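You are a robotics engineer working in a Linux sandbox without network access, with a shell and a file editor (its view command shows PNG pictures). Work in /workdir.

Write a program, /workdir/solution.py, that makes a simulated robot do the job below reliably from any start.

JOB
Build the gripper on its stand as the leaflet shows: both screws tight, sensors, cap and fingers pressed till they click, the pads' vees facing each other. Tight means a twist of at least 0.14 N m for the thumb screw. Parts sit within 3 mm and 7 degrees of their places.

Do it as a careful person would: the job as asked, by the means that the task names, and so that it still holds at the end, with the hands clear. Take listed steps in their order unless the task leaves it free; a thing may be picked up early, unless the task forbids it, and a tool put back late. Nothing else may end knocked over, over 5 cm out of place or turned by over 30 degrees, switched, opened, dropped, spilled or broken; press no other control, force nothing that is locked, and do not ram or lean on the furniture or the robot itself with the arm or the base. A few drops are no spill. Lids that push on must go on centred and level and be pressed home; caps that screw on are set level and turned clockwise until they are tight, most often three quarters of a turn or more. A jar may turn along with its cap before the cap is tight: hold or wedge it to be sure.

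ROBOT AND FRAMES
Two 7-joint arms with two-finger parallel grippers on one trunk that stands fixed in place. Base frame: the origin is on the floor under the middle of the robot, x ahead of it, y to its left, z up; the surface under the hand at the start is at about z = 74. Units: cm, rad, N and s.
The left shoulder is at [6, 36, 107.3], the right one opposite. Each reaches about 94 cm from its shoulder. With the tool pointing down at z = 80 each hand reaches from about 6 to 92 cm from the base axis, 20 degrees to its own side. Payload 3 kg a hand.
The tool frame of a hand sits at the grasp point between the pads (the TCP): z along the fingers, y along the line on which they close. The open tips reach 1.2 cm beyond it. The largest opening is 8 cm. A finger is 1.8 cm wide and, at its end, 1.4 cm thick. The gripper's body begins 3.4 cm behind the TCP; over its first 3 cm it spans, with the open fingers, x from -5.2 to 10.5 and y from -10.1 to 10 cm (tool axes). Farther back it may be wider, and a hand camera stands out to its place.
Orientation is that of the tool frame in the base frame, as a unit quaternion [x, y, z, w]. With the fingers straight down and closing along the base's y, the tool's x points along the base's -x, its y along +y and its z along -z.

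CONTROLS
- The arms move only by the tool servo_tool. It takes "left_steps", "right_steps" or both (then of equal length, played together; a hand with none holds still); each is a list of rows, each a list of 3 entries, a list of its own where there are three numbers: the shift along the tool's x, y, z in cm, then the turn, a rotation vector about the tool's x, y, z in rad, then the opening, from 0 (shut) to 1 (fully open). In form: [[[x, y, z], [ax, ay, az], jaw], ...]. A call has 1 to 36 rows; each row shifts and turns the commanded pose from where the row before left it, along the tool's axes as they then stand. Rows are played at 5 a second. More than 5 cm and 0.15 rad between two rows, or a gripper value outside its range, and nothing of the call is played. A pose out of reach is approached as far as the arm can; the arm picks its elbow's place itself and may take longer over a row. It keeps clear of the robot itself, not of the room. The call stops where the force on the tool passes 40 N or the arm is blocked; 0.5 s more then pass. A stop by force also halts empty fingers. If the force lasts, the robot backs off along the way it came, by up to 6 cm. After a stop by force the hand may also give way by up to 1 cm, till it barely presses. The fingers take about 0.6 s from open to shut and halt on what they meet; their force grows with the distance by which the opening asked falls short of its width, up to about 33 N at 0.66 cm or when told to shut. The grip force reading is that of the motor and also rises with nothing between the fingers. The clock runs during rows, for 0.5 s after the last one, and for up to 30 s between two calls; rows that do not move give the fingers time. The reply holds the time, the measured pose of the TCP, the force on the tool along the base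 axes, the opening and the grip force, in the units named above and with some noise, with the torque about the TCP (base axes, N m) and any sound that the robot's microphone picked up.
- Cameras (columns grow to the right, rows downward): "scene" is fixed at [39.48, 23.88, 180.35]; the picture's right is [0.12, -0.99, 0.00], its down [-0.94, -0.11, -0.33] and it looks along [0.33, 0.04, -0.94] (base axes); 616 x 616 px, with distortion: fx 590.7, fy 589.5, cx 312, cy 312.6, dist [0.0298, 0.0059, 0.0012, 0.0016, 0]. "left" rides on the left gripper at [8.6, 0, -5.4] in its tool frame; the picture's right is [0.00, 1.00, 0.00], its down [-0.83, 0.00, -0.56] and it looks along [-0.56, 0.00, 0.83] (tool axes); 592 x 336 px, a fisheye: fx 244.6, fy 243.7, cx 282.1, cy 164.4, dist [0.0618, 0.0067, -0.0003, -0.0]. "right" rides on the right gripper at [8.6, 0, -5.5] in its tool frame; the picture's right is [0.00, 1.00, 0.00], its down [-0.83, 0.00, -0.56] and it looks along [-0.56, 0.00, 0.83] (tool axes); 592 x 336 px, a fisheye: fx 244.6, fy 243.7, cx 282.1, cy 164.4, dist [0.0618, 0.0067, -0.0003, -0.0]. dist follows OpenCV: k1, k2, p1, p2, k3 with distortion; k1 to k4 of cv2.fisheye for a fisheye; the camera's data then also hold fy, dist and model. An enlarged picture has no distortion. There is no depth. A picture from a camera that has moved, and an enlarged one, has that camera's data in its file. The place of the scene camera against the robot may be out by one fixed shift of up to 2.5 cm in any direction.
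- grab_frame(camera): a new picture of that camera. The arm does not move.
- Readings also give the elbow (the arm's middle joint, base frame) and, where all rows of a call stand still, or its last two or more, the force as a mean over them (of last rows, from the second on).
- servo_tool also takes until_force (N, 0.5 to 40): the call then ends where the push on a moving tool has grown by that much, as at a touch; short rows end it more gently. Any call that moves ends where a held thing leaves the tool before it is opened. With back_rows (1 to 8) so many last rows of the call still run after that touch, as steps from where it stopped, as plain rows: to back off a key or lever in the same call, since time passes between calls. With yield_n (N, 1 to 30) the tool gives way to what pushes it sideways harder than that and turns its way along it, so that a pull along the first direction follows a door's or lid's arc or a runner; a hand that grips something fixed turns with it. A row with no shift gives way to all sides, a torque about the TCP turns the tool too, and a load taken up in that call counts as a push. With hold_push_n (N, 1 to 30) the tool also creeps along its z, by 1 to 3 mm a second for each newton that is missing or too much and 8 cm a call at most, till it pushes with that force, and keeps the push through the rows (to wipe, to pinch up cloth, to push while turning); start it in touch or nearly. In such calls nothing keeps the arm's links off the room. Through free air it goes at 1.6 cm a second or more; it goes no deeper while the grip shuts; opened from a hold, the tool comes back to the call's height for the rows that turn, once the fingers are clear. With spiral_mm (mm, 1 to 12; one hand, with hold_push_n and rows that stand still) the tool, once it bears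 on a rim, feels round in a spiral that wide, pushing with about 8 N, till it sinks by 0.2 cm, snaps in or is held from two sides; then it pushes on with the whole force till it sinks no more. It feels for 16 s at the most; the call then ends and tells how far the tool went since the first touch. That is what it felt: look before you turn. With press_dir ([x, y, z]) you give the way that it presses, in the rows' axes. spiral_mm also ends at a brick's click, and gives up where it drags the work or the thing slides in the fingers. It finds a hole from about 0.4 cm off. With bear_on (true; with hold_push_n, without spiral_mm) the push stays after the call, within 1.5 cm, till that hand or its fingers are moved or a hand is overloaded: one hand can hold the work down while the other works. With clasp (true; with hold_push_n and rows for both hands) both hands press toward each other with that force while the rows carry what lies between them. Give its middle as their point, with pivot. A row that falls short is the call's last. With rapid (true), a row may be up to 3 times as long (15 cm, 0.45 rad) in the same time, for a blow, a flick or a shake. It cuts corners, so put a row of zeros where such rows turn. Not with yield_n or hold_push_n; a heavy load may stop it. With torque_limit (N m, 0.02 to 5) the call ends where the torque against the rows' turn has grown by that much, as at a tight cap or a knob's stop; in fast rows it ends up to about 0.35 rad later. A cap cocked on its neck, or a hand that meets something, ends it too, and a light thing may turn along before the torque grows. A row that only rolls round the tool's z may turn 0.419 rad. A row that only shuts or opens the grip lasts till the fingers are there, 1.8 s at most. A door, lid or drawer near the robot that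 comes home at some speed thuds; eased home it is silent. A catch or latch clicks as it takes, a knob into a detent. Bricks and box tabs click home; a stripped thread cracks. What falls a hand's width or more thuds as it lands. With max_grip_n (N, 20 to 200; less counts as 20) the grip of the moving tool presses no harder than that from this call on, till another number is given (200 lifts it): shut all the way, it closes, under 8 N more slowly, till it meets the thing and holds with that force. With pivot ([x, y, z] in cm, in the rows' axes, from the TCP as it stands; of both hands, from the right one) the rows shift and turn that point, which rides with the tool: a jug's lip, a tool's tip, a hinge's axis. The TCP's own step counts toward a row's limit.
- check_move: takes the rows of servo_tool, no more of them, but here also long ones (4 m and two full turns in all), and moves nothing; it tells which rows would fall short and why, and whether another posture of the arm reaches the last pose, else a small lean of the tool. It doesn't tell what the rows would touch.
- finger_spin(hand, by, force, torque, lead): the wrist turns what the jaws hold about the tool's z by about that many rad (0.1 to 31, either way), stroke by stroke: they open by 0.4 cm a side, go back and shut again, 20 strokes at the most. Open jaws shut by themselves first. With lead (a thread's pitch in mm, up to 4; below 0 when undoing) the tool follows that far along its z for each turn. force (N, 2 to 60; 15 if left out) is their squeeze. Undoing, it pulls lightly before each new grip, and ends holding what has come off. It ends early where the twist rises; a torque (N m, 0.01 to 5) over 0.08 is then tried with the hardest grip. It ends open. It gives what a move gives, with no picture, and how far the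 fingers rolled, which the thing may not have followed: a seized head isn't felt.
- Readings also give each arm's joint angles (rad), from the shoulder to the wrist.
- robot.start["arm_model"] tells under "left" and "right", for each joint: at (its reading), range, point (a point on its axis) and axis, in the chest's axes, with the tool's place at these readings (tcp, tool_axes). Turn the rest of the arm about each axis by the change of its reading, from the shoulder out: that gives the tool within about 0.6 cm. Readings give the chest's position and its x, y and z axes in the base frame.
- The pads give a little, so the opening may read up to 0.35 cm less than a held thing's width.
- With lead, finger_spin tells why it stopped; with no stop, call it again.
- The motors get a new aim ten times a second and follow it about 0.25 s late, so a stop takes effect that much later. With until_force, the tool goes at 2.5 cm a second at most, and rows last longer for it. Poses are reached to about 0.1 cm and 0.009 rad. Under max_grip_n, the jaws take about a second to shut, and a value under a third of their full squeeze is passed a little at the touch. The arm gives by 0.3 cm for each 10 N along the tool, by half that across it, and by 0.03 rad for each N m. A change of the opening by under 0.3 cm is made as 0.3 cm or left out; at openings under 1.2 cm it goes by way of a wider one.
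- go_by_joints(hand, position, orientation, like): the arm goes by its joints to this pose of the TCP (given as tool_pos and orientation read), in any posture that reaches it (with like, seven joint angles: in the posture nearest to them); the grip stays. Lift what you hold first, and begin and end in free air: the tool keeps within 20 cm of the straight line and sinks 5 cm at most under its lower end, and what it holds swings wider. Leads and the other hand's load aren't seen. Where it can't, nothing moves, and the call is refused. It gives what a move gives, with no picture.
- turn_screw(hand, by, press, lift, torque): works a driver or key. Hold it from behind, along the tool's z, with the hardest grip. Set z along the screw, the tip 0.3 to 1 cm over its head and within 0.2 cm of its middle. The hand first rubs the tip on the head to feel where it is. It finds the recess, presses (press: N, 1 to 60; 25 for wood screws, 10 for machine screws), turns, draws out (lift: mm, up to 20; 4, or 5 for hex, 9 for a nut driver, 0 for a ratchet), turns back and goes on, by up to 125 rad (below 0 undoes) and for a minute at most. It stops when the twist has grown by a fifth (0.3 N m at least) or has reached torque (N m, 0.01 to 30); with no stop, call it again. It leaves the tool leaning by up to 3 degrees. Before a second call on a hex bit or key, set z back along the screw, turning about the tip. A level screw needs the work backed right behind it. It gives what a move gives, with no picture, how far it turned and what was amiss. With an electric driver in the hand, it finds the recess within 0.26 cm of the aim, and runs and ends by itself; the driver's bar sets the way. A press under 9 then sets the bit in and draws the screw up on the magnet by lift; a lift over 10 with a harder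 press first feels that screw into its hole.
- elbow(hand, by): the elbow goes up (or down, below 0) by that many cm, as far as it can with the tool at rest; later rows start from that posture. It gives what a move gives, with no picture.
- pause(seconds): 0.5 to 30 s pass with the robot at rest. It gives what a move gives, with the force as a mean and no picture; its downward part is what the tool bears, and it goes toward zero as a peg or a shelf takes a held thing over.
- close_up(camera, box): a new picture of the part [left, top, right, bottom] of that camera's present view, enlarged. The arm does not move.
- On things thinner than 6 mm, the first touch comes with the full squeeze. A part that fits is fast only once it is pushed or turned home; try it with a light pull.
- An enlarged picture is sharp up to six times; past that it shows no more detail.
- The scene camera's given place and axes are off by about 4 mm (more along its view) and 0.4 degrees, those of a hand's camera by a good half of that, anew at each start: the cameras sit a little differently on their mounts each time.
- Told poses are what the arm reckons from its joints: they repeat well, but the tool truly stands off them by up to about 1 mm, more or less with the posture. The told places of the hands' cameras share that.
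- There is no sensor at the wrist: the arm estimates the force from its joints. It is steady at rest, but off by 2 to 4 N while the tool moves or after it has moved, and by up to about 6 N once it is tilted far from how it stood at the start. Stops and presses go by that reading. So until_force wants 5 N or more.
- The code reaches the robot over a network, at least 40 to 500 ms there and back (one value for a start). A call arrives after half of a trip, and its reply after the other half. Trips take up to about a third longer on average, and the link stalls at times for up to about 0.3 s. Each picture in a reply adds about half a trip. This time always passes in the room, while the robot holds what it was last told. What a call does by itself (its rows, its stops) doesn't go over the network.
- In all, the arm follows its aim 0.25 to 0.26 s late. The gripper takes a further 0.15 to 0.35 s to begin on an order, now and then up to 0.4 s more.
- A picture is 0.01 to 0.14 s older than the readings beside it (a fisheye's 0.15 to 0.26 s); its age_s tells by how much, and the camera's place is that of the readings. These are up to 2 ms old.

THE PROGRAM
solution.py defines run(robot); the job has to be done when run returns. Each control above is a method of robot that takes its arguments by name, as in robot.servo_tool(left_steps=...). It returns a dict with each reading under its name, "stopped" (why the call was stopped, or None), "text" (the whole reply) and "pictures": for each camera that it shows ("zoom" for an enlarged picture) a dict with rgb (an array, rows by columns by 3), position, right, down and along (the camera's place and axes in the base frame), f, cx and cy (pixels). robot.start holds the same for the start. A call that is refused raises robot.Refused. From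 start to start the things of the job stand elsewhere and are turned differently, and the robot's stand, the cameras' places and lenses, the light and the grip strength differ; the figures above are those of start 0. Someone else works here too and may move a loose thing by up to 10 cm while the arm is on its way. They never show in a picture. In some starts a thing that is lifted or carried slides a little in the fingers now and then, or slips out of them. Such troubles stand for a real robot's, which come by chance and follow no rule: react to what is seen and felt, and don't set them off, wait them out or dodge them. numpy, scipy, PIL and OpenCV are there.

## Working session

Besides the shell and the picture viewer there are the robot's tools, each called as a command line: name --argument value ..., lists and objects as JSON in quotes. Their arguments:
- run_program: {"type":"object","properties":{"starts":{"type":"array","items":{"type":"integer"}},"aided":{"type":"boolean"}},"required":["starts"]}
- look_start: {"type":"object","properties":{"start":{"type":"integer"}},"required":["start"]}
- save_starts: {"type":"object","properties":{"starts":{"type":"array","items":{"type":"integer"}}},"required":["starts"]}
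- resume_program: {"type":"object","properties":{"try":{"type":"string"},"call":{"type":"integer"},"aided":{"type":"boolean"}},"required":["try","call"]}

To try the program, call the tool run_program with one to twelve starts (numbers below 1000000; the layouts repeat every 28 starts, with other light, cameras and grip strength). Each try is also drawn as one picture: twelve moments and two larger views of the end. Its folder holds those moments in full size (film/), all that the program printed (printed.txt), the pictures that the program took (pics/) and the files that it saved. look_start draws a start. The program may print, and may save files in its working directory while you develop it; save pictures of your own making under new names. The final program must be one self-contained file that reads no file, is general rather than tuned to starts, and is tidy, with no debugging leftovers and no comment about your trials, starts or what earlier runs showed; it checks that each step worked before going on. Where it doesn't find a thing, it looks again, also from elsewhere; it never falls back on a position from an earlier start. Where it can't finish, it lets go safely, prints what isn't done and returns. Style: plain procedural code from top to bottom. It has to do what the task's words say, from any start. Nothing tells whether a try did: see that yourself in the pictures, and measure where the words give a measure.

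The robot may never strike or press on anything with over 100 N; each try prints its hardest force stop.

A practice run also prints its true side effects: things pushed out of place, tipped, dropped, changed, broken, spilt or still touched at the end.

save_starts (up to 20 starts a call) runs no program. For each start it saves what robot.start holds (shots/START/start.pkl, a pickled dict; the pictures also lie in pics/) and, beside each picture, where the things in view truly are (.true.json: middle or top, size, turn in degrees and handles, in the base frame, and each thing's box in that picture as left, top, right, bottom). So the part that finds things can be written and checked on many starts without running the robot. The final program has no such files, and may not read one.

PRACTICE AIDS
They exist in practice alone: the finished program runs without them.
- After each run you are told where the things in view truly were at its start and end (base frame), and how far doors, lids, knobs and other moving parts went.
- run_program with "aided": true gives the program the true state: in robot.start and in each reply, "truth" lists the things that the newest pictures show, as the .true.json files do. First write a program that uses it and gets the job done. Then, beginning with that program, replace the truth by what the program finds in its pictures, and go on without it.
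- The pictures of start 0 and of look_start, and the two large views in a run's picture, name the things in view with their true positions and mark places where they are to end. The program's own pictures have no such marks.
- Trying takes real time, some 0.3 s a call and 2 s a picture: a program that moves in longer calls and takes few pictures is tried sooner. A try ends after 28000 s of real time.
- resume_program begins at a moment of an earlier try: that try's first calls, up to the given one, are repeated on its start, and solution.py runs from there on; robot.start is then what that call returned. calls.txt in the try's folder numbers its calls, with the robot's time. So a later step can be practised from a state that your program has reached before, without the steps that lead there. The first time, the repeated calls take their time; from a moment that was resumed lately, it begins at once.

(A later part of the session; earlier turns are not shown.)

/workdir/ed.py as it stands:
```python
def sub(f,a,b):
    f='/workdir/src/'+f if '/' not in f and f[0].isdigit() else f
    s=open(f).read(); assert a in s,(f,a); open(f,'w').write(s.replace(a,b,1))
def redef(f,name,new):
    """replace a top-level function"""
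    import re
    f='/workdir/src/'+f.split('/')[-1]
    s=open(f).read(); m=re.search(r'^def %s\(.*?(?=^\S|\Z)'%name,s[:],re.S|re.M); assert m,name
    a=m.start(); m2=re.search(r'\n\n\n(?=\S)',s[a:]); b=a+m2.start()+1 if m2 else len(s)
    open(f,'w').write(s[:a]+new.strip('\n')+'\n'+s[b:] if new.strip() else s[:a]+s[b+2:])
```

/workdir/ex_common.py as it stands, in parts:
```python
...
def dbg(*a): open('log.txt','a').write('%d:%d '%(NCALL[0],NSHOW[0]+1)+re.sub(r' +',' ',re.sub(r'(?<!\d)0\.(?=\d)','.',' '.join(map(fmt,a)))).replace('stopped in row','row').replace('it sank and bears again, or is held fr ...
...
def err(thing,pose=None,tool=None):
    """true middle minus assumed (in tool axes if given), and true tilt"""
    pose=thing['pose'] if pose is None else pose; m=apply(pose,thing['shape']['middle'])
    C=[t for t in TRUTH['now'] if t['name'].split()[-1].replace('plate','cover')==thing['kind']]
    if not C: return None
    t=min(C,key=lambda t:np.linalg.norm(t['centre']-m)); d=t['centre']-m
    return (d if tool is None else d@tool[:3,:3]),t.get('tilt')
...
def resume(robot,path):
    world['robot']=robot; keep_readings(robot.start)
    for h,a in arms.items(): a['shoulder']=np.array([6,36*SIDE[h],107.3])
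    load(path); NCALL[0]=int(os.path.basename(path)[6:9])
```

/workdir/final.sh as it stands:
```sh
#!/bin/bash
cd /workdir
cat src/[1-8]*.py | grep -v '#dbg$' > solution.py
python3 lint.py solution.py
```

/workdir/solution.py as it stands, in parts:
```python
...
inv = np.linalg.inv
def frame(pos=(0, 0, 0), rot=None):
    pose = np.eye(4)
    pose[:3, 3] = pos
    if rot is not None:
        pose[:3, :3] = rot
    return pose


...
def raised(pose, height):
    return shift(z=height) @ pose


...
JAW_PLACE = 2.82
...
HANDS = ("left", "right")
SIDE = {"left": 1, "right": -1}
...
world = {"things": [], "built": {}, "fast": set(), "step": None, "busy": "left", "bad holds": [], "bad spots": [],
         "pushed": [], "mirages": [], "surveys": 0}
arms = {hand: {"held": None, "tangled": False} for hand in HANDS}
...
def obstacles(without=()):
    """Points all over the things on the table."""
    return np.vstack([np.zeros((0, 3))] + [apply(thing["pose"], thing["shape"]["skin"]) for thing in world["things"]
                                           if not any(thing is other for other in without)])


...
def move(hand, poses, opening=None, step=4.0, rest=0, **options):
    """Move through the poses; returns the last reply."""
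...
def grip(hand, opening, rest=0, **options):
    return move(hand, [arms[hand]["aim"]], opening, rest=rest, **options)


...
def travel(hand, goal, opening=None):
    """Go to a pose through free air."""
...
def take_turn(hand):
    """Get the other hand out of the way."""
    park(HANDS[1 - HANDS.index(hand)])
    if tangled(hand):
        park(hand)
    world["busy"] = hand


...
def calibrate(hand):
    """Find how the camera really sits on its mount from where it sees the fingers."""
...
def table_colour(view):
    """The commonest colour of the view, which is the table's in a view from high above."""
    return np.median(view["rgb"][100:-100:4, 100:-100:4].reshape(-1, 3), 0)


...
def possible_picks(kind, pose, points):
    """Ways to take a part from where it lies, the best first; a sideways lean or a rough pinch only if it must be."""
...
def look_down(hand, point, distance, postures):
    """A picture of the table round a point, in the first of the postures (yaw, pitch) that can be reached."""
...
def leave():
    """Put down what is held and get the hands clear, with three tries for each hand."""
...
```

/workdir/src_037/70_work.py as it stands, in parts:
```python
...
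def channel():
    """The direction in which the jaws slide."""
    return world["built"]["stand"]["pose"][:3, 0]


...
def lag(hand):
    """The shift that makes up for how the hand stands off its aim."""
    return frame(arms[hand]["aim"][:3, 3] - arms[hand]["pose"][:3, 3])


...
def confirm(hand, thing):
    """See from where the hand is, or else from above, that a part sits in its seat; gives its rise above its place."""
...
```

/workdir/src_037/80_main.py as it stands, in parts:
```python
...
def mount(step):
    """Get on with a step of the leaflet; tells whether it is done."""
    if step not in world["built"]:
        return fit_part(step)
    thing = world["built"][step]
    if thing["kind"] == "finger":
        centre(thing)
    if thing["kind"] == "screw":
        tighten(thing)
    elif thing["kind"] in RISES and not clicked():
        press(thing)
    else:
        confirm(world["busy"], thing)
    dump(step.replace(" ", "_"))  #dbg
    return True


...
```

View /workdir/pics/m0.png

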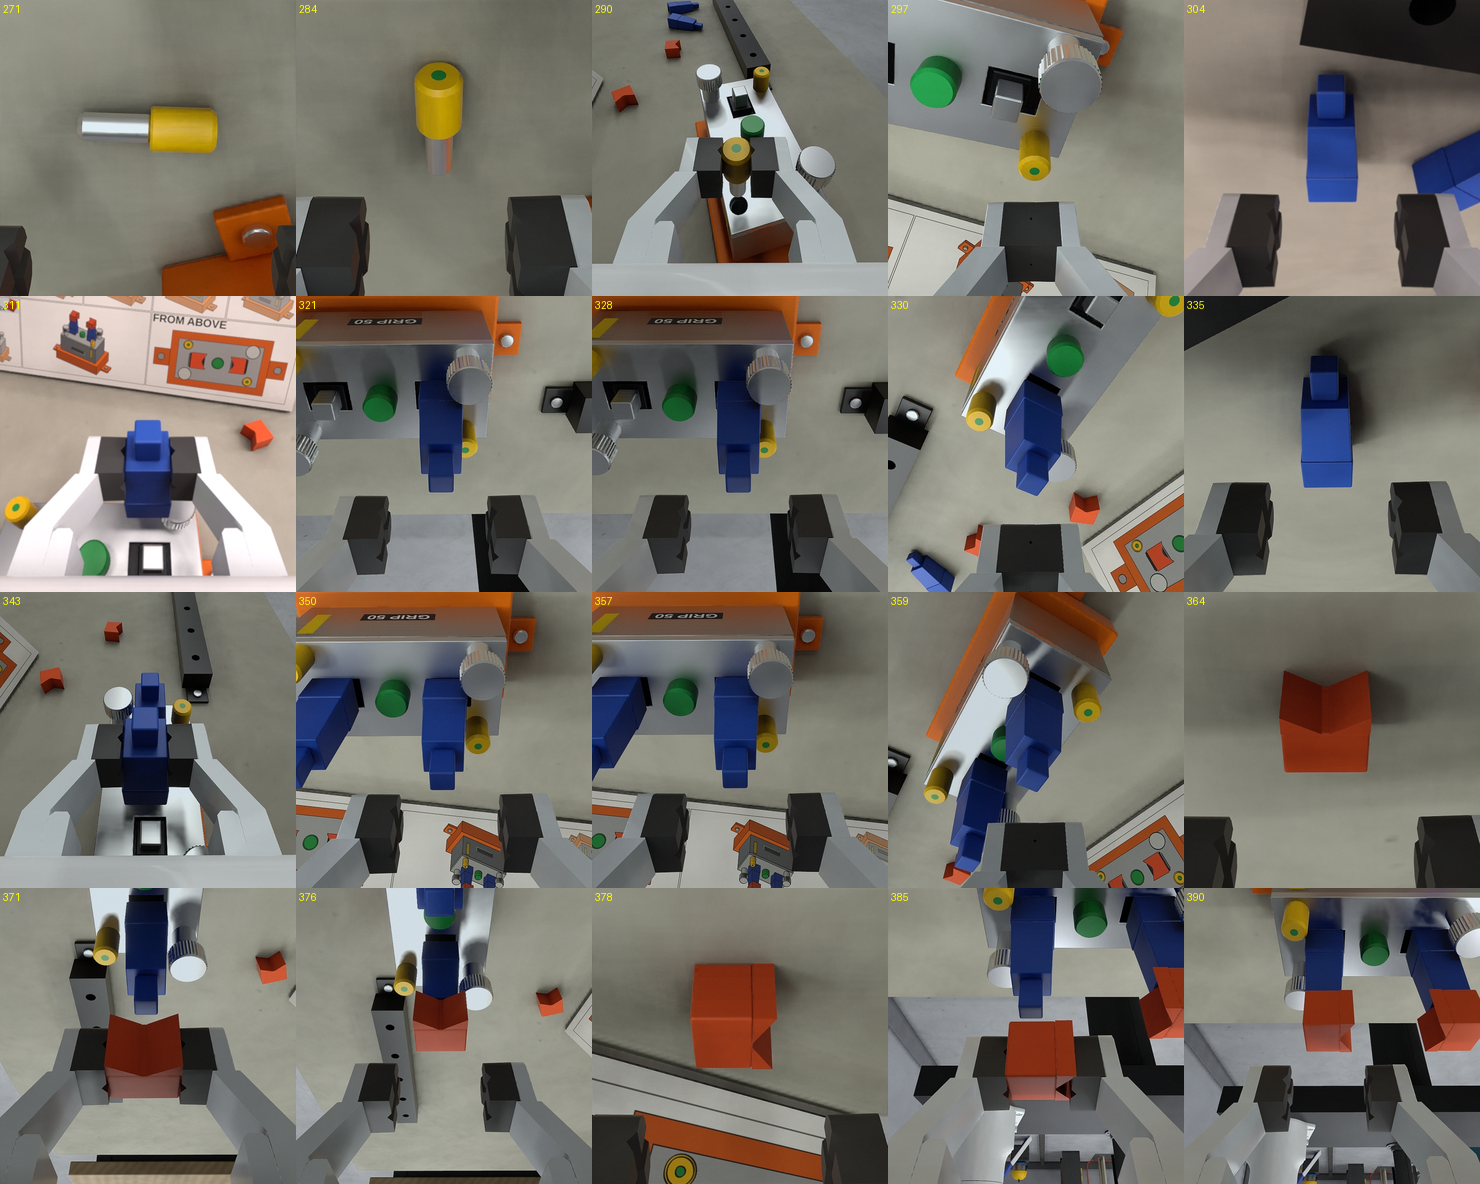

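```bash
cd /workdir && cat ex_common.py; cat ex.py | head -60; tail -3 runs/039_start159/calls.txt; head -3 runs/039_start159/calls.txt
```

```text
import pickle,time,os,re
np.set_printoptions(precision=2,suppress=True,linewidth=200)
STD=('t:','left_tool','left_ori','left_ft','left_wr','left_gr','left_joint ','left_elb','right_tool','right_ori','right_ft','right_wr','right_gr','right_joint ','right_elb','chest','left joints','right joints','stops so far','truth')
def extra(r): return [l.replace('the force on the tool changed by as much as was asked','FORCE').split('; the commanded')[0] for l in r['text'].split('\n') if not l.startswith(STD) and 'mean force' not in l]
def fmt(a):
    if isinstance(a,(float,np.floating)): return '%.2f'%a
    if isinstance(a,tuple): return '('+' '.join(map(fmt,a))+')'
    return str(a)
def dbg(*a): open('log.txt','a').write('%d:%d '%(NCALL[0],NSHOW[0]+1)+re.sub(r' +',' ',re.sub(r'(?<!\d)0\.(?=\d)','.',' '.join(map(fmt,a)))).replace('stopped in row','row').replace('it sank and bears again, or is held from two sides','SANK').replace('tool went since the first touch','went').replace('the twist at the wrist rose to the torque asked for','TIGHT')+'\n')
TRUTH={'now':[]}
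def err(thing,pose=None,tool=None):
    """true middle minus assumed (in tool axes if given), and true tilt"""
    pose=thing['pose'] if pose is None else pose; m=apply(pose,thing['shape']['middle'])
    C=[t for t in TRUTH['now'] if t['name'].split()[-1].replace('plate','cover')==thing['kind']]
    if not C: return None
    t=min(C,key=lambda t:np.linalg.norm(t['centre']-m)); d=t['centre']-m
    return (d if tool is None else d@tool[:3,:3]),t.get('tilt')
def keep(tag,view,thing,pose,**more):
    v={k:view[k] for k in('pose','f','centre','camera','table')}; v['jpg']=cv2.imencode('.jpg',view['rgb'].astype(np.uint8),[1,95])[1]
    a=arms[view['camera']]
    pickle.dump(dict(more,view=v,tool_pose=view['hand'][0][1],width=a['width'],kind=thing and thing['kind'],pose=pose,truth=TRUTH['now'],step=world['step'],things=[(t['kind'],t['pose'],t['loose']) for t in world['things'] if t is not thing]),open('k_%s_%03d_%d.pkl'%(tag,NCALL[0],NSHOW[0]),'wb'))
NSHOW=[0]
def show(view,items,others=()):
    im=np.ascontiguousarray(view['rgb'].clip(0,255).astype(np.uint8))
    for shape,pose in items:
        idx,o=visible_edges(shape,pose,view['pose'][:3,3],[i for i in items if i[1] is not pose]+list(others)+view['hand'])
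        for p,oo in zip(project(view,apply(pose,shape['edges'][idx,:3])),o):
            if abs(p).max()<5000: cv2.circle(im,(int(p[0]*16),int(p[1]*16)),14,(0,255,255) if oo else (255,0,255),-1,cv2.LINE_AA,4)
    NSHOW[0]+=1; cv2.imwrite('v%03d.jpg'%NSHOW[0],im[...,::-1])
def dump(tag):
    T=world['things']; B={id(t):s for s,t in world['built'].items()}
    pickle.dump({'things':[(t['kind'],t['pose'],t['loose'],B.get(id(t))) for t in T],'area':world.get('area'),'fast':world['fast'],'busy':world['busy'],'arms':{h:{k:a[k] for k in('aim','opening','mount','table','lens') if k in a} for h,a in arms.items()}},open('state_%03d_%s.pkl'%(NCALL[0],tag),'wb'))
def load(path):
    S=pickle.load(open(path,'rb'))
    for k,p,l,b in S['things']:
        t=add_thing(k,p,l)
        if b: world['built'][b]=t
    for k in('area','fast','busy'): world[k]=S[k]
    world['front']=S['area'][0][0]-.5
    for h in arms: arms[h].update(S['arms'][h])
NCALL=[0]; LAST=[None]; _call=call
def call(name,**a):
    NCALL[0]+=1
    r=LAST[0]=_call(name,**a)
    if name=='close_up': TRUTH['now']=r.get('truth') or []
    odd=[l for l in r['text'].split('\n') if l.startswith('heard')]
    if odd or (r['stopped'] and 'until_force' not in a and 'hold_push_n' not in a and name=='servo_tool'): dbg('**',name,odd,(r['stopped'] or '')[:150])
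    return r
def resume(robot,path):
    world['robot']=robot; keep_readings(robot.start)
    for h,a in arms.items(): a['shoulder']=np.array([6,36*SIDE[h],107.3])
    load(path); NCALL[0]=int(os.path.basename(path)[6:9])


_travel=travel; DROPPED=set(); RNG=[None]
def travel(hand,goal,opening=None):
    import inspect
    arm=arms[hand]
    if RNG[0] is None: RNG[0]=np.random.default_rng(int(abs(world['robot'].start['left_tool_pos'][0]*1000+world['robot'].start['pictures']['scene']['position'][0]*100))+SEED)
    r=RNG[0]
    if arm['held'] and inspect.stack()[1].function=='sight' and world['step'] not in DROPPED:
        DROPPED.add(world['step'])
        if r.random()<CHANCE:
            P=find_path(hand,goal,arm['width']); d=np.array([np.linalg.norm((p-goal)[:2,3]) for p in P])
            want=r.uniform(*NEAR); k=int(np.argmax(d<want)); a=P[max(k-1,0)]; b=P[k]
            f=np.clip((d[max(k-1,0)]-want)/max(d[max(k-1,0)]-d[k],1e-3),0,1)
            stop=frame(a[:3,3]+f*(b-a)[:3,3],(b if f>.5 else a)[:3,:3])
            move(hand,P[:max(k-1,0)]+[stop],None,2.0,rest=1)
            thing,arm['held']=arm['held'],None; forget(thing)
            grip(hand,arm['width']+1.5,rest=3)
            dbg('!! DROP',thing['kind'],want)
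            raise Setback('dropped '+world['step'])
    return _travel(hand,goal,opening)
SEED,CHANCE,NEAR=0,0.7,(1,11)
344 1067.2 s servo_tool
345 1067.5 s close_up
346 1074.4 s servo_tool
1 3.3 s servo_tool
2 5.7 s servo_tool
3 7.9 s servo_tool
```

```bash
cd /workdir && ls runs/037_start147/state_* | tail -5 && python3 - <<'E'
import sys
sys.path.insert(0,'/workdir')
from ed import *
redef('70_work.py','centre','''
def centre(thing):
    """A jaw has play in its channel: if it has slid, shut the hand on its finger or pad where that belongs."""
    def belongs():
        along = (thing["pose"] - world["built"]["cover"]["pose"])[:3, 3] @ channel()
        return frame((np.sign(along) * JAW_PLACE - along) * channel()) @ thing["pose"]

    picks = [(pick["hand"], pick["opening"], inv(belongs()) @ pick["pose"] @ pick["hold"]["grasp"])
             for pick in possible_picks(thing["kind"], belongs(), obstacles([thing]))
             if abs((pick["pose"] @ pick["hold"]["grasp"])[:3, 1] @ channel()) > 0.95]
    dbg("picks", len(picks), [(p[0], p[1]) for p in picks[:1]])  #dbg
    for hand, opening, grasp in picks[:1] * 2:
        take_turn(hand)
        travel(hand, raised(belongs() @ grasp, 4), opening)
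        confirm(hand, thing)
        dbg("centre", (thing["pose"] - belongs())[:3, 3], "TRUE", err(thing), err(world["built"]["cover"]))  #dbg
        if np.linalg.norm((thing["pose"] - belongs())[:3, 3]) < 0.1:
            return
        travel(hand, raised(belongs() @ grasp, 4), opening)
        if not move(hand, [lag(hand) @ belongs() @ grasp], step=1, rest=1, until_force=8)["stopped"]:
            grip(hand, 0, rest=2)
            dbg("centred", arms[hand]["force"], arms[hand]["width"])  #dbg
            grip(hand, opening, rest=2)
            thing["pose"] = belongs()
        move(hand, [raised(arms[hand]["aim"], 4)], step=1.5)
''')
E
cat > ex2.py <<'E'


def run(robot):
    import glob
    resume(robot, sorted(glob.glob('/workdir/runs/037_start147/state_*second_pad.pkl'))[0])
    for hand, arm in arms.items():
        arm.update(aim=arm["pose"], opening=arm["width"])
        calibrate(hand)
    for hand in HANDS:
        arms[hand]["table"] = table_colour(look_down(hand, np.array([66, SIDE[hand] * 12 + 20 - 10 * (hand == 'right')]), 42, [(135, 22), (90, 22)])[0])
    for step in ("first pad", "second pad"):
        world["step"] = step
        centre(world["built"][step])
    leave()
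E
./build.sh ex_common.py\ ex2.py; tail -15 solution.py
```

```text
runs/037_start147/state_266_second_sensor.pkl
runs/037_start147/state_294_first_finger.pkl
runs/037_start147/state_335_second_finger.pkl
runs/037_start147/state_348_first_pad.pkl
runs/037_start147/state_362_second_pad.pkl
    load(path); NCALL[0]=int(os.path.basename(path)[6:9])


def run(robot):
    import glob
    resume(robot, sorted(glob.glob('/workdir/runs/037_start147/state_*second_pad.pkl'))[0])
    for hand, arm in arms.items():
        arm.update(aim=arm["pose"], opening=arm["width"])
        calibrate(hand)
    for hand in HANDS:
        arms[hand]["table"] = table_colour(look_down(hand, np.array([66, SIDE[hand] * 12 + 20 - 10 * (hand == 'right')]), 42, [(135, 22), (90, 22)])[0])
    for step in ("first pad", "second pad"):
        world["step"] = step
        centre(world["built"][step])
    leave()
```

resume_program --try "039_start159" --call 346 --aided true

```text
start 159: the program ran to its end; ended at 1147 s after 33 calls; force stops 0; side effects: none; picture: runs/040_start159/film.png
truly, at the start (base frame, cm): gripper housing middle [73.4, 35.7, 76.4], turned -95.0 degrees; steel piston middle [81.2, 46.3, 75.8], turned -128.0 degrees; brass bush middle [66.1, 44.2, 74.5], turned 92.0 degrees; red wedge middle [73.0, 45.7, 74.6], turned 180.0 degrees; base jaw middle [56.2, -15.4, 75.6], turned 14.0 degrees; orange vee pad middle [83.5, 6.1, 74.9], turned -71.0 degrees; base jaw middle [80.9, 21.8, 75.6], turned -92.0 degrees; orange vee pad middle [77.2, -2.8, 74.9], turned -7.0 degrees; cover plate middle [80.5, 57.1, 74.2], turned -88.0 degrees; blue finger middle [74.3, -16.5, 74.9], turned -168.0 degrees; blue finger middle [80.8, 14.9, 74.9], turned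 -166.0 degrees; thumb screw middle [56.4, 7.5, 74.8], turned -69.0 degrees; yellow sensor middle [74.0, 6.9, 74.6], turned -21.0 degrees; thumb screw middle [54.4, -2.6, 74.7], turned 150.0 degrees; yellow sensor middle [60.7, -0.8, 74.6], turned -38.0 degrees; grease cap middle [66.7, -16.0, 77.0], turned -90.0 degrees
truly, at the end (base frame, cm): gripper housing middle [72.0, 20.0, 79.4], turned 90.0 degrees; steel piston middle [72.0, 19.9, 79.8], turned 56.0 degrees; brass bush middle [72.0, 19.9, 79.9], turned -86.0 degrees; red wedge middle [72.0, 19.9, 81.0], turned 90.0 degrees; base jaw middle [72.1, 22.8, 82.0], turned 90.0 degrees; orange vee pad middle [72.1, 22.5, 87.9], turned 90.0 degrees; base jaw middle [72.1, 17.1, 82.0], turned -90.0 degrees; orange vee pad middle [72.1, 17.4, 87.9], turned -90.0 degrees; cover plate middle [72.1, 20.0, 82.0], turned 90.0 degrees; blue finger middle [72.1, 17.2, 85.4], turned -180.0 degrees; blue finger middle [72.1, 22.8, 85.4], turned 90.0 degrees; thumb screw middle [70.0, 24.2, 83.0], turned 59.0 degrees; yellow sensor middle [74.1, 24.2, 82.2], turned 52.0 degrees; thumb screw middle [74.1, 15.8, 83.0], turned 85.0 degrees; yellow sensor middle [70.0, 15.8, 82.2], turned 179.0 degrees; grease cap middle [72.0, 20.0, 82.7], turned 25.0 degrees
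```

```bash
cd /workdir && grep -v refit runs/040_start159/log.txt | cut -c1-200
```

```text
377:1 picks 20 [('left', np.float64(3.5400000000000005))]
380:1 confirm pad .90 0 [ .06 -.21 0. ] TRUE ([ .15 -.18 .1 ] 0)
380:2 centre [ 0. -.26 0. ] TRUE ([.08 .03 .1 ] 0) ([.1 .08 .09] 0)
383:2 centred [ .2 -1.9 1. ] 1.88
387:2 confirm pad .91 0 [ .01 -.25 0. ] TRUE ([ .07 -.15 .1 ] 0)
387:3 centre [ 0. -.25 0. ] TRUE ([.07 .1 .1 ] 0) ([.09 .06 .09] 0)
390:3 centred [-1.6 -1.7 -1.9] 1.88
392:3 picks 16 [('left', np.float64(3.5400000000000005))]
394:3 confirm pad .91 0 [ .03 -.02 0. ] TRUE ([ .01 -.02 .09] 0)
394:4 centre [-0. -.07 0. ] TRUE ([-.03 -.01 .09] 0) ([-.01 .02 .08] 0)
```

```bash
cd /workdir && python3 - <<'E'
import sys
sys.path.insert(0,'/workdir')
from ed import *
sub('80_main.py','''    if thing["kind"] == "finger":
        centre(thing)''','''    if thing["kind"] in ("finger", "pad"):
        centre(thing)''')
sub('70_work.py','belongs())[:3, 3]) < 0.1:','belongs())[:3, 3]) < 0.12:')
E
./final.sh; ./build.sh ex_common.py; tail -5 solution.py
```

```text
unused top-level: ['run']
1977 lines; over 120: []
    return r
def resume(robot,path):
    world['robot']=robot; keep_readings(robot.start)
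    for h,a in arms.items(): a['shoulder']=np.array([6,36*SIDE[h],107.3])
    load(path); NCALL[0]=int(os.path.basename(path)[6:9])
```

run_program --starts '[166,167,168,169,170,171,172,173]'

```text
start 166: the program ran to its end; ended at 1427 s after 497 calls; force stops 1, the hardest at 40 N; side effects: none; picture: runs/041_start166/film.png
truly, at the start (base frame, cm): gripper housing middle [72.9, 35.8, 76.4], turned 11.0 degrees; steel piston middle [64.9, 45.9, 75.8], turned -122.0 degrees; brass bush middle [77.8, 26.0, 74.5], turned 114.0 degrees; red wedge middle [85.8, 28.1, 74.6], turned -78.0 degrees; base jaw middle [88.7, 18.0, 75.6], turned 12.0 degrees; orange vee pad middle [62.4, -20.4, 74.9], turned 118.0 degrees; base jaw middle [64.1, -6.1, 75.6], turned -122.0 degrees; orange vee pad middle [81.9, -17.0, 74.9], turned 74.0 degrees; cover plate middle [85.7, 45.5, 74.2], turned -90.0 degrees; blue finger middle [68.8, 21.5, 74.9], turned -87.0 degrees; blue finger middle [63.4, 4.7, 74.9], turned 48.0 degrees; thumb screw middle [70.3, 10.4, 74.8], turned -118.0 degrees; yellow sensor middle [61.2, 18.9, 74.6], turned 38.0 degrees; thumb screw middle [86.3, -2.9, 74.8], turned 53.0 degrees; yellow sensor middle [71.4, -25.5, 75.0], turned -76.0 degrees; grease cap middle [71.7, -21.0, 77.0], turned -90.0 degrees
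truly, at the end (base frame, cm): gripper housing middle [77.0, 15.0, 79.4], turned -89.0 degrees; steel piston middle [77.0, 15.0, 79.8], turned 59.0 degrees; brass bush middle [77.0, 15.1, 79.9], turned 25.0 degrees; red wedge middle [77.0, 15.1, 81.0], turned 91.0 degrees; base jaw middle [76.9, 18.0, 82.0], turned 90.0 degrees; orange vee pad middle [77.0, 12.5, 87.9], turned -89.0 degrees; base jaw middle [77.0, 12.2, 82.0], turned -88.0 degrees; orange vee pad middle [77.0, 17.8, 87.9], turned 90.0 degrees; cover plate middle [77.0, 15.1, 82.0], turned 90.0 degrees; blue finger middle [76.9, 18.0, 85.4], turned 90.0 degrees; blue finger middle [77.0, 12.2, 85.4], turned -179.0 degrees; thumb screw middle [79.1, 10.9, 83.0], turned 62.0 degrees; yellow sensor middle [75.0, 10.8, 82.2], turned 47.0 degrees; thumb screw middle [74.9, 19.2, 83.0], turned 101.0 degrees; yellow sensor middle [79.0, 19.3, 82.2], turned 77.0 degrees; grease cap middle [77.0, 15.0, 82.7], turned 31.0 degrees
Setback: the housing slipped out of the fingers
Setback: the piston slipped out of the fingers
Setback: the sensor is not where it was
The gripper is built.

start 167: the program ran to its end; ended at 1126 s after 377 calls; force stops 0; side effects: none; picture: runs/041_start167/film.png
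truly, at the start (base frame, cm): gripper housing middle [78.9, 9.8, 76.4], turned 104.0 degrees; steel piston middle [67.5, 10.6, 75.8], turned 133.0 degrees; brass bush middle [66.0, 4.5, 74.5], turned -56.0 degrees; red wedge middle [71.3, 38.4, 74.6], turned 62.0 degrees; base jaw middle [62.7, -11.9, 75.6], turned 152.0 degrees; orange vee pad middle [57.3, -37.2, 74.9], turned -120.0 degrees; base jaw middle [84.6, -23.0, 75.6], turned -121.0 degrees; orange vee pad middle [78.7, -20.8, 74.9], turned -136.0 degrees; cover plate middle [78.1, 26.4, 74.2], turned -113.0 degrees; blue finger middle [71.2, -33.5, 74.9], turned -151.0 degrees; blue finger middle [59.6, -26.2, 74.9], turned 125.0 degrees; thumb screw middle [75.8, -42.6, 74.7], turned -112.0 degrees; yellow sensor middle [81.4, -2.7, 74.6], turned 103.0 degrees; thumb screw middle [78.2, -8.3, 74.7], turned 128.0 degrees; yellow sensor middle [58.8, 1.5, 74.6], turned 40.0 degrees; grease cap middle [66.7, -41.0, 77.0], turned -90.0 degrees
truly, at the end (base frame, cm): gripper housing middle [72.0, -5.0, 79.4], turned 89.0 degrees; steel piston middle [72.0, -4.9, 79.8], turned 89.0 degrees; brass bush middle [72.0, -4.9, 79.9], turned -157.0 degrees; red wedge middle [72.0, -5.0, 81.0], turned -92.0 degrees; base jaw middle [71.9, -7.9, 82.0], turned -91.0 degrees; orange vee pad middle [72.1, -2.3, 87.9], turned 89.0 degrees; base jaw middle [72.1, -2.0, 82.0], turned 89.0 degrees; orange vee pad middle [71.9, -7.6, 87.9], turned -92.0 degrees; cover plate middle [72.0, -5.0, 82.0], turned 89.0 degrees; blue finger middle [72.1, -2.1, 85.4], turned 89.0 degrees; blue finger middle [71.9, -7.9, 85.4], turned 179.0 degrees; thumb screw middle [74.0, -9.2, 83.0], turned 66.0 degrees; yellow sensor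 middle [69.9, -9.1, 82.2], turned -110.0 degrees; thumb screw middle [70.0, -0.7, 83.0], turned 55.0 degrees; yellow sensor middle [74.1, -0.8, 82.2], turned 75.0 degrees; grease cap middle [72.0, -5.0, 82.7], turned -92.0 degrees
Setback: the piston is not where it was
Setback: the bush slipped out of the fingers
The gripper is built.

start 168: the program ran to its end; ended at 1045 s after 357 calls; force stops 2, the hardest at 40 N; side effects: none; picture: runs/041_start168/film.png
truly, at the start (base frame, cm): gripper housing middle [81.6, 56.0, 76.4], turned -125.0 degrees; steel piston middle [78.2, 12.5, 75.8], turned 32.0 degrees; brass bush middle [71.6, 36.9, 74.5], turned -73.0 degrees; red wedge middle [81.0, 19.4, 74.6], turned 98.0 degrees; base jaw middle [74.3, 6.9, 75.6], turned -61.0 degrees; orange vee pad middle [59.2, -7.1, 74.9], turned 48.0 degrees; base jaw middle [81.9, -2.9, 75.6], turned 73.0 degrees; orange vee pad middle [55.9, -13.7, 74.9], turned -59.0 degrees; cover plate middle [65.5, 51.6, 74.2], turned -71.0 degrees; blue finger middle [60.1, 13.1, 74.9], turned -140.0 degrees; blue finger middle [73.3, -14.1, 74.9], turned -70.0 degrees; thumb screw middle [80.4, 38.2, 74.7], turned 122.0 degrees; yellow sensor middle [57.5, 27.2, 74.6], turned 30.0 degrees; thumb screw middle [64.5, 18.2, 74.8], turned -64.0 degrees; yellow sensor middle [80.4, 6.8, 74.6], turned 68.0 degrees; grease cap middle [66.7, -11.0, 77.0], turned -90.0 degrees
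truly, at the end (base frame, cm): gripper housing middle [72.0, 25.0, 79.4], turned 90.0 degrees; steel piston middle [72.0, 25.0, 79.8], turned -145.0 degrees; brass bush middle [72.0, 25.0, 79.9], turned -165.0 degrees; red wedge middle [72.0, 25.0, 81.0], turned 90.0 degrees; base jaw middle [72.1, 22.1, 82.0], turned -90.0 degrees; orange vee pad middle [72.1, 22.4, 87.9], turned -89.0 degrees; base jaw middle [72.0, 27.8, 82.0], turned 91.0 degrees; orange vee pad middle [72.0, 27.5, 87.9], turned 91.0 degrees; cover plate middle [72.0, 25.0, 82.0], turned 90.0 degrees; blue finger middle [72.0, 27.7, 85.4], turned 91.0 degrees; blue finger middle [72.1, 22.2, 85.4], turned -180.0 degrees; thumb screw middle [69.9, 29.2, 83.0], turned 8.0 degrees; yellow sensor middle [70.0, 20.8, 82.2], turned -89.0 degrees; thumb screw middle [74.1, 20.8, 83.0], turned 75.0 degrees; yellow sensor middle [74.0, 29.2, 82.2], turned 174.0 degrees; grease cap middle [72.0, 25.0, 82.7], turned 78.0 degrees
The gripper is built.

start 169: the program ran to its end; ended at 1047 s after 390 calls; force stops 0; side effects: none; picture: runs/041_start169/film.png
truly, at the start (base frame, cm): gripper housing middle [79.7, 35.1, 76.4], turned 114.0 degrees; steel piston middle [70.7, 43.9, 75.8], turned 44.0 degrees; brass bush middle [60.9, 21.5, 74.5], turned -83.0 degrees; red wedge middle [88.2, 23.5, 74.6], turned -122.0 degrees; base jaw middle [64.1, 6.8, 75.6], turned -56.0 degrees; orange vee pad middle [62.2, -2.9, 74.9], turned -139.0 degrees; base jaw middle [63.3, 14.6, 75.6], turned 165.0 degrees; orange vee pad middle [65.1, -7.8, 74.9], turned 123.0 degrees; cover plate middle [82.0, 49.9, 74.2], turned -76.0 degrees; blue finger middle [69.8, 18.2, 74.9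], turned 102.0 degrees; blue finger middle [80.2, -5.2, 74.9], turned -37.0 degrees; thumb screw middle [69.1, 25.3, 74.7], turned 43.0 degrees; yellow sensor middle [78.9, -16.4, 74.6], turned -89.0 degrees; thumb screw middle [80.4, 28.4, 74.7], turned 134.0 degrees; yellow sensor middle [62.0, -24.2, 74.6], turned -92.0 degrees; grease cap middle [71.7, -21.0, 77.0], turned -90.0 degrees
truly, at the end (base frame, cm): gripper housing middle [77.0, 15.0, 79.4], turned 90.0 degrees; steel piston middle [77.1, 15.0, 79.8], turned -137.0 degrees; brass bush middle [77.1, 15.1, 79.9], turned 102.0 degrees; red wedge middle [77.0, 15.0, 81.0], turned -89.0 degrees; base jaw middle [77.1, 12.1, 82.0], turned -89.0 degrees; orange vee pad middle [77.1, 12.4, 87.9], turned -89.0 degrees; base jaw middle [77.1, 17.9, 82.0], turned 90.0 degrees; orange vee pad middle [77.1, 17.6, 87.9], turned 91.0 degrees; cover plate middle [77.1, 14.9, 82.0], turned 90.0 degrees; blue finger middle [77.1, 17.9, 85.4], turned 90.0 degrees; blue finger middle [77.1, 12.2, 85.4], turned -179.0 degrees; thumb screw middle [79.1, 10.8, 83.0], turned 133.0 degrees; yellow sensor middle [79.1, 19.2, 82.2], turned -171.0 degrees; thumb screw middle [75.0, 19.2, 83.0], turned -12.0 degrees; yellow sensor middle [75.0, 10.8, 82.2], turned -123.0 degrees; grease cap middle [77.0, 15.0, 82.7], turned -124.0 degrees
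Setback: the sensor is not where it was
The gripper is built.

start 170: the program ran to its end; ended at 1173 s after 401 calls; force stops 0; side effects: none; picture: runs/041_start170/film.png
truly, at the start (base frame, cm): gripper housing middle [73.6, 35.1, 76.4], turned -84.0 degrees; steel piston middle [65.2, 22.7, 75.8], turned 76.0 degrees; brass bush middle [84.9, 26.1, 74.5], turned -102.0 degrees; red wedge middle [88.8, 41.5, 74.6], turned 82.0 degrees; base jaw middle [86.1, 1.1, 75.6], turned -112.0 degrees; orange vee pad middle [78.3, -14.6, 74.9], turned 73.0 degrees; base jaw middle [63.1, -4.5, 75.6], turned 33.0 degrees; orange vee pad middle [60.9, -15.4, 74.9], turned 31.0 degrees; cover plate middle [64.6, 48.6, 74.2], turned -88.0 degrees; blue finger middle [65.8, 6.2, 74.9], turned -153.0 degrees; blue finger middle [64.8, 16.4, 74.9], turned -111.0 degrees; thumb screw middle [83.2, -20.4, 74.7], turned -168.0 degrees; yellow sensor middle [65.5, -26.7, 74.6], turned -119.0 degrees; thumb screw middle [87.3, 5.1, 74.8], turned -167.0 degrees; yellow sensor middle [59.9, -23.7, 74.6], turned 85.0 degrees; grease cap middle [71.7, -21.0, 77.0], turned -90.0 degrees
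truly, at the end (base frame, cm): gripper housing middle [77.0, 15.0, 79.4], turned 90.0 degrees; steel piston middle [77.0, 15.1, 79.8], turned -30.0 degrees; brass bush middle [77.0, 15.0, 79.9], turned -13.0 degrees; red wedge middle [77.0, 15.1, 81.0], turned -90.0 degrees; orange vee pad middle [77.1, 17.6, 87.9], turned 90.0 degrees; base jaw middle [77.0, 12.2, 82.0], turned -90.0 degrees; orange vee pad middle [77.0, 12.5, 87.9], turned -90.0 degrees; cover plate middle [77.0, 15.1, 82.0], turned 90.0 degrees; blue finger middle [77.0, 12.3, 85.4], turned 180.0 degrees; blue finger middle [77.1, 17.8, 85.4], turned 90.0 degrees; thumb screw middle [79.1, 10.8, 83.0], turned 84.0 degrees; yellow sensor middle [79.1, 19.2, 82.2], turned 34.0 degrees; thumb screw middle [75.0, 19.2, 83.0], turned 105.0 degrees; yellow sensor middle [75.0, 10.8, 82.2], turned -89.0 degrees; grease cap middle [77.0, 15.0, 82.7], turned 32.0 degrees
The gripper is built.

start 171: the program ran to its end; ended at 1104 s after 360 calls; force stops 0; side effects: none; picture: runs/041_start171/film.png
truly, at the start (base frame, cm): gripper housing middle [58.5, 19.0, 76.4], turned 82.0 degrees; steel piston middle [67.7, 23.9, 75.8], turned -62.0 degrees; brass bush middle [74.2, 24.9, 74.5], turned -154.0 degrees; red wedge middle [67.1, 28.4, 74.6], turned 5.0 degrees; base jaw middle [74.1, -26.9, 75.6], turned 104.0 degrees; orange vee pad middle [63.5, 1.5, 74.9], turned -154.0 degrees; base jaw middle [74.1, -5.2, 75.6], turned 58.0 degrees; orange vee pad middle [57.1, -29.1, 74.9], turned -22.0 degrees; cover plate middle [71.4, 45.5, 75.4], turned -72.0 degrees; blue finger middle [81.1, 18.0, 74.9], turned 99.0 degrees; blue finger middle [86.7, -22.7, 74.9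], turned -54.0 degrees; thumb screw middle [81.0, -7.4, 74.8], turned -150.0 degrees; yellow sensor middle [68.2, -34.4, 74.6], turned 5.0 degrees; thumb screw middle [61.8, -24.0, 74.8], turned -57.0 degrees; yellow sensor middle [60.2, 8.4, 74.6], turned 124.0 degrees; grease cap middle [66.7, -26.0, 77.0], turned -90.0 degrees
truly, at the end (base frame, cm): gripper housing middle [72.0, 10.0, 79.4], turned -91.0 degrees; steel piston middle [72.0, 9.9, 79.8], turned 51.0 degrees; brass bush middle [72.0, 9.9, 79.9], turned -4.0 degrees; red wedge middle [72.0, 9.9, 81.0], turned -90.0 degrees; base jaw middle [72.0, 6.9, 82.0], turned -91.0 degrees; orange vee pad middle [72.1, 12.5, 87.9], turned 90.0 degrees; base jaw middle [72.1, 12.8, 82.0], turned 89.0 degrees; orange vee pad middle [72.0, 7.2, 87.9], turned -91.0 degrees; cover plate middle [72.1, 10.0, 82.0], turned 89.0 degrees; blue finger middle [72.1, 12.7, 85.4], turned 90.0 degrees; blue finger middle [72.0, 7.0, 85.4], turned -91.0 degrees; thumb screw middle [74.0, 5.7, 83.0], turned 46.0 degrees; yellow sensor middle [69.9, 5.8, 82.2], turned 159.0 degrees; thumb screw middle [70.0, 14.2, 83.0], turned 67.0 degrees; yellow sensor middle [74.1, 14.1, 82.2], turned 49.0 degrees; grease cap middle [72.0, 10.0, 82.7], turned 44.0 degrees
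The gripper is built.

start 172: the program ran to its end; ended at 1050 s after 346 calls; force stops 1, the hardest at 40 N; side effects: none; picture: runs/041_start172/film.png
truly, at the start (base frame, cm): gripper housing middle [60.5, 40.1, 76.4], turned -33.0 degrees; steel piston middle [55.2, 18.2, 75.8], turned -91.0 degrees; brass bush middle [65.5, 58.3, 74.5], turned 174.0 degrees; red wedge middle [62.8, 13.0, 74.6], turned -6.0 degrees; base jaw middle [57.3, -13.7, 75.6], turned -98.0 degrees; orange vee pad middle [79.5, 4.4, 74.9], turned -73.0 degrees; base jaw middle [80.3, 11.1, 75.6], turned 145.0 degrees; orange vee pad middle [72.3, 5.4, 74.9], turned -22.0 degrees; cover plate middle [78.0, 53.7, 74.2], turned -83.0 degrees; blue finger middle [58.4, -6.6, 74.9], turned 55.0 degrees; blue finger middle [75.9, -4.0, 74.9], turned 107.0 degrees; thumb screw middle [62.0, -20.6, 74.7], turned -161.0 degrees; yellow sensor middle [65.1, 31.3, 74.6], turned -158.0 degrees; thumb screw middle [67.6, -25.4, 74.8], turned -116.0 degrees; yellow sensor middle [81.2, -17.6, 74.6], turned 45.0 degrees; grease cap middle [66.7, -16.0, 77.0], turned -90.0 degrees
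truly, at the end (base frame, cm): gripper housing middle [72.0, 20.0, 79.4], turned -90.0 degrees; steel piston middle [72.0, 20.1, 79.8], turned 91.0 degrees; brass bush middle [72.0, 20.0, 79.9], turned -6.0 degrees; red wedge middle [72.0, 20.0, 81.0], turned -90.0 degrees; base jaw middle [72.1, 17.1, 82.0], turned -90.0 degrees; orange vee pad middle [72.0, 22.6, 87.9], turned 91.0 degrees; base jaw middle [72.0, 22.8, 82.0], turned 90.0 degrees; orange vee pad middle [72.1, 17.5, 87.9], turned -90.0 degrees; cover plate middle [72.0, 20.0, 82.0], turned 90.0 degrees; blue finger middle [72.0, 22.8, 85.4], turned -180.0 degrees; blue finger middle [72.1, 17.2, 85.4], turned -90.0 degrees; thumb screw middle [69.9, 24.2, 83.0], turned 102.0 degrees; yellow sensor middle [74.0, 24.2, 82.2], turned 101.0 degrees; thumb screw middle [74.1, 15.8, 83.0], turned 65.0 degrees; yellow sensor middle [70.0, 15.8, 82.2], turned 177.0 degrees; grease cap middle [72.0, 20.0, 82.7], turned 67.0 degrees
The gripper is built.

start 173: the program ran to its end; ended at 1489 s after 488 calls; force stops 1, the hardest at 40 N; side effects: none; picture: runs/041_start173/film.png
truly, at the start (base frame, cm): gripper housing middle [71.2, 34.8, 76.4], turned 0.0 degrees; steel piston middle [77.4, 9.2, 75.8], turned 147.0 degrees; brass bush middle [56.8, 18.6, 74.5], turned 93.0 degrees; red wedge middle [57.6, 36.5, 74.6], turned -93.0 degrees; base jaw middle [73.2, 1.6, 75.6], turned 46.0 degrees; orange vee pad middle [60.5, -18.6, 74.9], turned 79.0 degrees; base jaw middle [84.1, -6.3, 75.6], turned 156.0 degrees; orange vee pad middle [82.9, 5.9, 74.9], turned -54.0 degrees; cover plate middle [79.4, 47.4, 74.2], turned -53.0 degrees; blue finger middle [82.0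, 26.5, 74.9], turned -110.0 degrees; blue finger middle [61.9, 19.3, 74.9], turned -98.0 degrees; thumb screw middle [82.7, 12.7, 74.8], turned -84.0 degrees; yellow sensor middle [58.5, 6.2, 74.6], turned 100.0 degrees; thumb screw middle [54.4, -13.0, 74.7], turned -150.0 degrees; yellow sensor middle [72.9, -30.3, 74.6], turned -84.0 degrees; grease cap middle [66.7, -21.0, 77.0], turned -90.0 degrees
truly, at the end (base frame, cm): gripper housing middle [72.0, 15.0, 79.4], turned 91.0 degrees; brass bush middle [72.0, 15.1, 79.9], turned 64.0 degrees; red wedge middle [72.0, 15.1, 81.0], turned 90.0 degrees; base jaw middle [72.1, 12.3, 82.0], turned -89.0 degrees; orange vee pad middle [72.0, 12.6, 87.9], turned -89.0 degrees; base jaw middle [72.0, 18.0, 82.0], turned 91.0 degrees; orange vee pad middle [72.0, 17.7, 87.9], turned 90.0 degrees; cover plate middle [72.0, 15.1, 82.0], turned -89.0 degrees; blue finger middle [72.0, 17.9, 85.4], turned -180.0 degrees; blue finger middle [72.1, 12.4, 85.4], turned -179.0 degrees; thumb screw middle [69.9, 19.2, 83.0], turned 130.0 degrees; yellow sensor middle [74.0, 19.3, 82.2], turned 98.0 degrees; thumb screw middle [74.1, 10.9, 83.0], turned 129.0 degrees; yellow sensor middle [70.0, 10.8, 82.2], turned 171.0 degrees; grease cap middle [72.0, 15.0, 82.7], turned 58.0 degrees
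Setback: the jaw slipped out of the fingers
Setback: the cover slipped out of the fingers
Setback: the finger slipped out of the fingers
Setback: the finger slipped out of the fingers
Setback: the pad slipped out of the fingers
The gripper is built.
```

```bash
cd /workdir; for s in 166 167 168 169 170 171 172 173; do echo == $s; awk '/>> finger/,0' runs/041_start$s/log.txt | grep  "centre\|picks\|>> pad\|>> finger\|press" | sed 's/TRUE.*//; s/np.float64//' | cut -d' ' -f2- | cut -c1-46 | tr '\n' '|' ; echo; done
```

```text
== 166
>> finger right (finger 0 3.80 y 0 79)|picks 16 [('left', (3.217777777777778))]|centre [-0. -.09 0. ] |press [.12 0. .09] [-3.8 .5 20.2] ['heard: sna|>> finger left (finger 0 3.80 y 0 73)|picks 14 [('left', (3.217777777777778))]|centre [-0. -.16 0. ] |centred [-1.3 .8 -.2] 1.65|centre [-0. -.06 0. ] |press [ .2 -.05 .12] [-3.8 -.5 20.5] ['heard: |>> pad left (pad .20 1.00 y 180 7)|picks 17 [('left', (3.5400000000000005))]|centre [ 0. -.36 0. ] |centred [-1.3 -.6 -.3] 1.87|centre [ 0. -.05 0. ] |>> pad right (pad .22 1.00 x 180 39)|picks 14 [('left', (3.5400000000000005))]|centre [-0. .03 -0. ] |
== 167
>> finger left (finger 0 3.80 y 0 79)|picks 26 [('right', (3.217777777777778))]|centre [-0. -.13 -0. ] |centred [ .2 -1.1 .9] 1.68|centre [-0. -.07 -0. ] |press [.17 .17 .08] [-3.9 -1.1 20.3] ['heard: |>> finger left (finger 0 3.80 y 0 73)|picks 30 [('left', (3.217777777777778))]|centre [0. .04 0. ] |press [ .14 -.17 -0. ] [-3.4 3. 18.2] ['heard:|>> pad right (pad .20 1.00 y 0 0)|picks 26 [('right', (3.5400000000000005))]|centre [-0. -.02 -0. ] |>> pad right (pad .22 1.00 x 0 0)|picks 30 [('left', (3.5400000000000005))]|centre [0. .03 0. ] |
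== 168
>> finger right (finger 0 3.80 y 0 73)|picks 16 [('left', (3.217777777777778))]|centre [-0. .05 0. ] |press [ .13 -.02 .15] [-7. 1. 21.3] ['heard: s|>> finger left (finger 0 3.80 y 0 73)|picks 13 [('left', (3.217777777777778))]|centre [ 0. -.07 -0. ] |press [ .13 -.11 .11] [-4.5 .1 25. ] ['heard: |>> pad left (pad .20 1.00 y 180 0)|picks 18 [('left', (3.5400000000000005))]|centre [ 0. -.02 -0. ] |>> pad left (pad .20 1.00 y 180 0)|picks 14 [('left', (3.5400000000000005))]|centre [ 0. -.08 -0. ] |
== 169
>> finger right (finger 0 3.80 y 0 73)|picks 17 [('left', (3.217777777777778))]|centre [-0. .09 0. ] |press [ .13 -.17 .08] [-3.7 .5 19.9] ['heard: |>> finger left (finger 0 3.80 y 0 73)|picks 14 [('left', (3.217777777777778))]|centre [0. .1 0. ] |press [ .09 -.16 .09] [-4.4 1.2 20.5] ['heard:|>> pad left (pad .20 1.00 y 180 0)|picks 17 [('left', (3.5400000000000005))]|centre [-0. .05 0. ] |>> pad left (pad .20 1.00 y 0 0)|picks 14 [('left', (3.5400000000000005))]|centre [-0. .08 0. ] |
== 170
>> finger right (finger 0 3.80 y 0 79)|picks 17 [('left', (3.217777777777778))]|centre [-0. .06 0. ] |press [ .15 -.1 .1 ] [-2.2 2.1 19.3] ['heard: |>> finger left (finger 0 3.80 y 0 73)|picks 14 [('left', (3.217777777777778))]|centre [ 0. -.04 -0. ] |press [ .19 -.11 .08] [-4.4 1.8 21.4] ['heard:|>> pad left (pad .20 1.00 y 180 0)|picks 17 [('left', (3.5400000000000005))]|centre [0. .06 0. ] |>> pad left (pad .20 1.00 y 0 27)|picks 14 [('left', (3.5400000000000005))]|centre [ 0. -.05 -0. ] |
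== 171
>> finger right (finger 0 3.80 y 0 73)|picks 26 [('left', (3.217777777777778))]|centre [-0. -.08 -0. ] |press [ .1 -.01 .04] [-3.2 2.4 17.9] ['heard: |>> finger left (finger 0 3.80 y 0 73)|picks 24 [('left', (3.217777777777778))]|centre [-0. -.07 -0. ] |press [ .15 -.08 .05] [-3.3 .1 20.6] ['heard: |>> pad right (pad .20 1.00 y 0 0)|picks 25 [('left', (3.5400000000000005))]|centre [-0. -.11 -0. ] |>> pad left (pad .20 1.00 y 0 0)|picks 24 [('left', (3.5400000000000005))]|centre [-0. -.11 -0. ] |
== 172
>> finger left (finger 0 3.80 y 0 79)|picks 20 [('left', (3.217777777777778))]|centre [-0. -.02 0. ] |press [ .24 -.08 .07] [-7.3 1.4 22.3] ['heard:|>> finger right (finger 0 3.80 y 0 73)|picks 15 [('left', (3.217777777777778))]|centre [-0. -.06 0. ] |press [ .27 -.07 .11] [-6.3 .5 22.5] ['heard: |>> pad left (pad .22 1.00 x 180 0)|picks 20 [('left', (3.5400000000000005))]|centre [ 0. .04 -0. ] |>> pad left (pad .22 1.00 x 180 -7)|picks 16 [('left', (3.5400000000000005))]|centre [ 0. -.13 0. ] |centred [-.7 -.5 .9] 1.88|centre [ 0. -.08 0. ] |
== 173
>> finger right (finger 0 3.80 y 0 79)|picks 24 [('left', (3.217777777777778))]|centre [-0. .01 0. ] |press [ .16 -.05 .03] [-2.6 3. 22.4] ['heard: |>> finger left (finger 0 3.80 y 0 73)|>> finger left (finger 0 3.80 y 0 73)|picks 20 [('left', (3.217777777777778))]|centre [-0. .02 0. ] |press [ .1 -.06 .03] [-3.4 .3 22.8] ['heard: s|>> pad left (pad .22 1.00 x 0 0)|picks 24 [('left', (3.5400000000000005))]|centre [-0. .15 0. ] |centred [0. .4 1.3] 1.88|centre [-0. .1 0. ] |>> pad left (pad .20 1.00 y 0 21)|>> pad left (pad .20 1.00 y 0 7)|picks 20 [('left', (3.5400000000000005))]|centre [-0. .03 0. ] |
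```

```bash
cd /workdir && python3 - <<'E'
import sys
sys.path.insert(0,'/workdir')
from ed import *
sub('70_work.py','belongs())[:3, 3]) < 0.12:','belongs())[:3, 3]) < 0.1:')
E
./final.sh; grep -c dbg solution.py; cp solution.py final_042.py; rm -rf src_042; cp -r src src_042; grep -n "def centre" -A24 solution.py; tail -32 solution.py
```

```text
unused top-level: ['run']
1977 lines; over 120: []
0
1692:def centre(thing):
1693-    """A jaw has play in its channel: if it has slid, shut the hand on its finger or pad where that belongs."""
1694-    def belongs():
1695-        along = (thing["pose"] - world["built"]["cover"]["pose"])[:3, 3] @ channel()
1696-        return frame((np.sign(along) * JAW_PLACE - along) * channel()) @ thing["pose"]
1697-
1698-    picks = [(pick["hand"], pick["opening"], inv(belongs()) @ pick["pose"] @ pick["hold"]["grasp"])
1699-             for pick in possible_picks(thing["kind"], belongs(), obstacles([thing]))
1700-             if abs((pick["pose"] @ pick["hold"]["grasp"])[:3, 1] @ channel()) > 0.95]
1701-    for hand, opening, grasp in picks[:1] * 2:
1702-        take_turn(hand)
1703-        travel(hand, raised(belongs() @ grasp, 4), opening)
1704-        confirm(hand, thing)
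1705-        if np.linalg.norm((thing["pose"] - belongs())[:3, 3]) < 0.1:
1706-            return
1707-        travel(hand, raised(belongs() @ grasp, 4), opening)
1708-        if not move(hand, [lag(hand) @ belongs() @ grasp], step=1, rest=1, until_force=8)["stopped"]:
1709-            grip(hand, 0, rest=2)
1710-            grip(hand, opening, rest=2)
1711-            thing["pose"] = belongs()
1712-        move(hand, [raised(arms[hand]["aim"], 4)], step=1.5)
1713-
1714-
1715-# ------------------------------------------------------------------ looking round
1716-
    stand = world["built"]["stand"]["pose"]
    add_thing("leaflet", find_leaflet(wide_views, stand), False)
    world["area"] = np.array([front + 0.5, stand[1, 3] - 58]), stand[:2, 3] + [21, 58]
    find_missing(views, world["area"])
    if missing():
        find_missing(survey(), world["area"], 9)


def leave():
    """Put down what is held and get the hands clear, with three tries for each hand."""
    for hand in 3 * sorted(HANDS, key=lambda hand: hand != world["busy"]):
        try:
            if arms[hand]["held"]:
                put_away(hand)
            park(hand)
        except Setback as setback:
            print("Setback:", setback)


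def run(robot):
    to_do = list(STEPS)
    try:
        begin(robot)
        persist(clear_stand)
        while to_do:
            world["step"] = to_do[0]
            persist(mount, to_do[0])
            to_do.pop(0)
        print("The gripper is built.")
    except Exception as reason:
        print("Not finished (%s). Still to be mounted: %s." % (reason, ", ".join(to_do)))
    leave()
```

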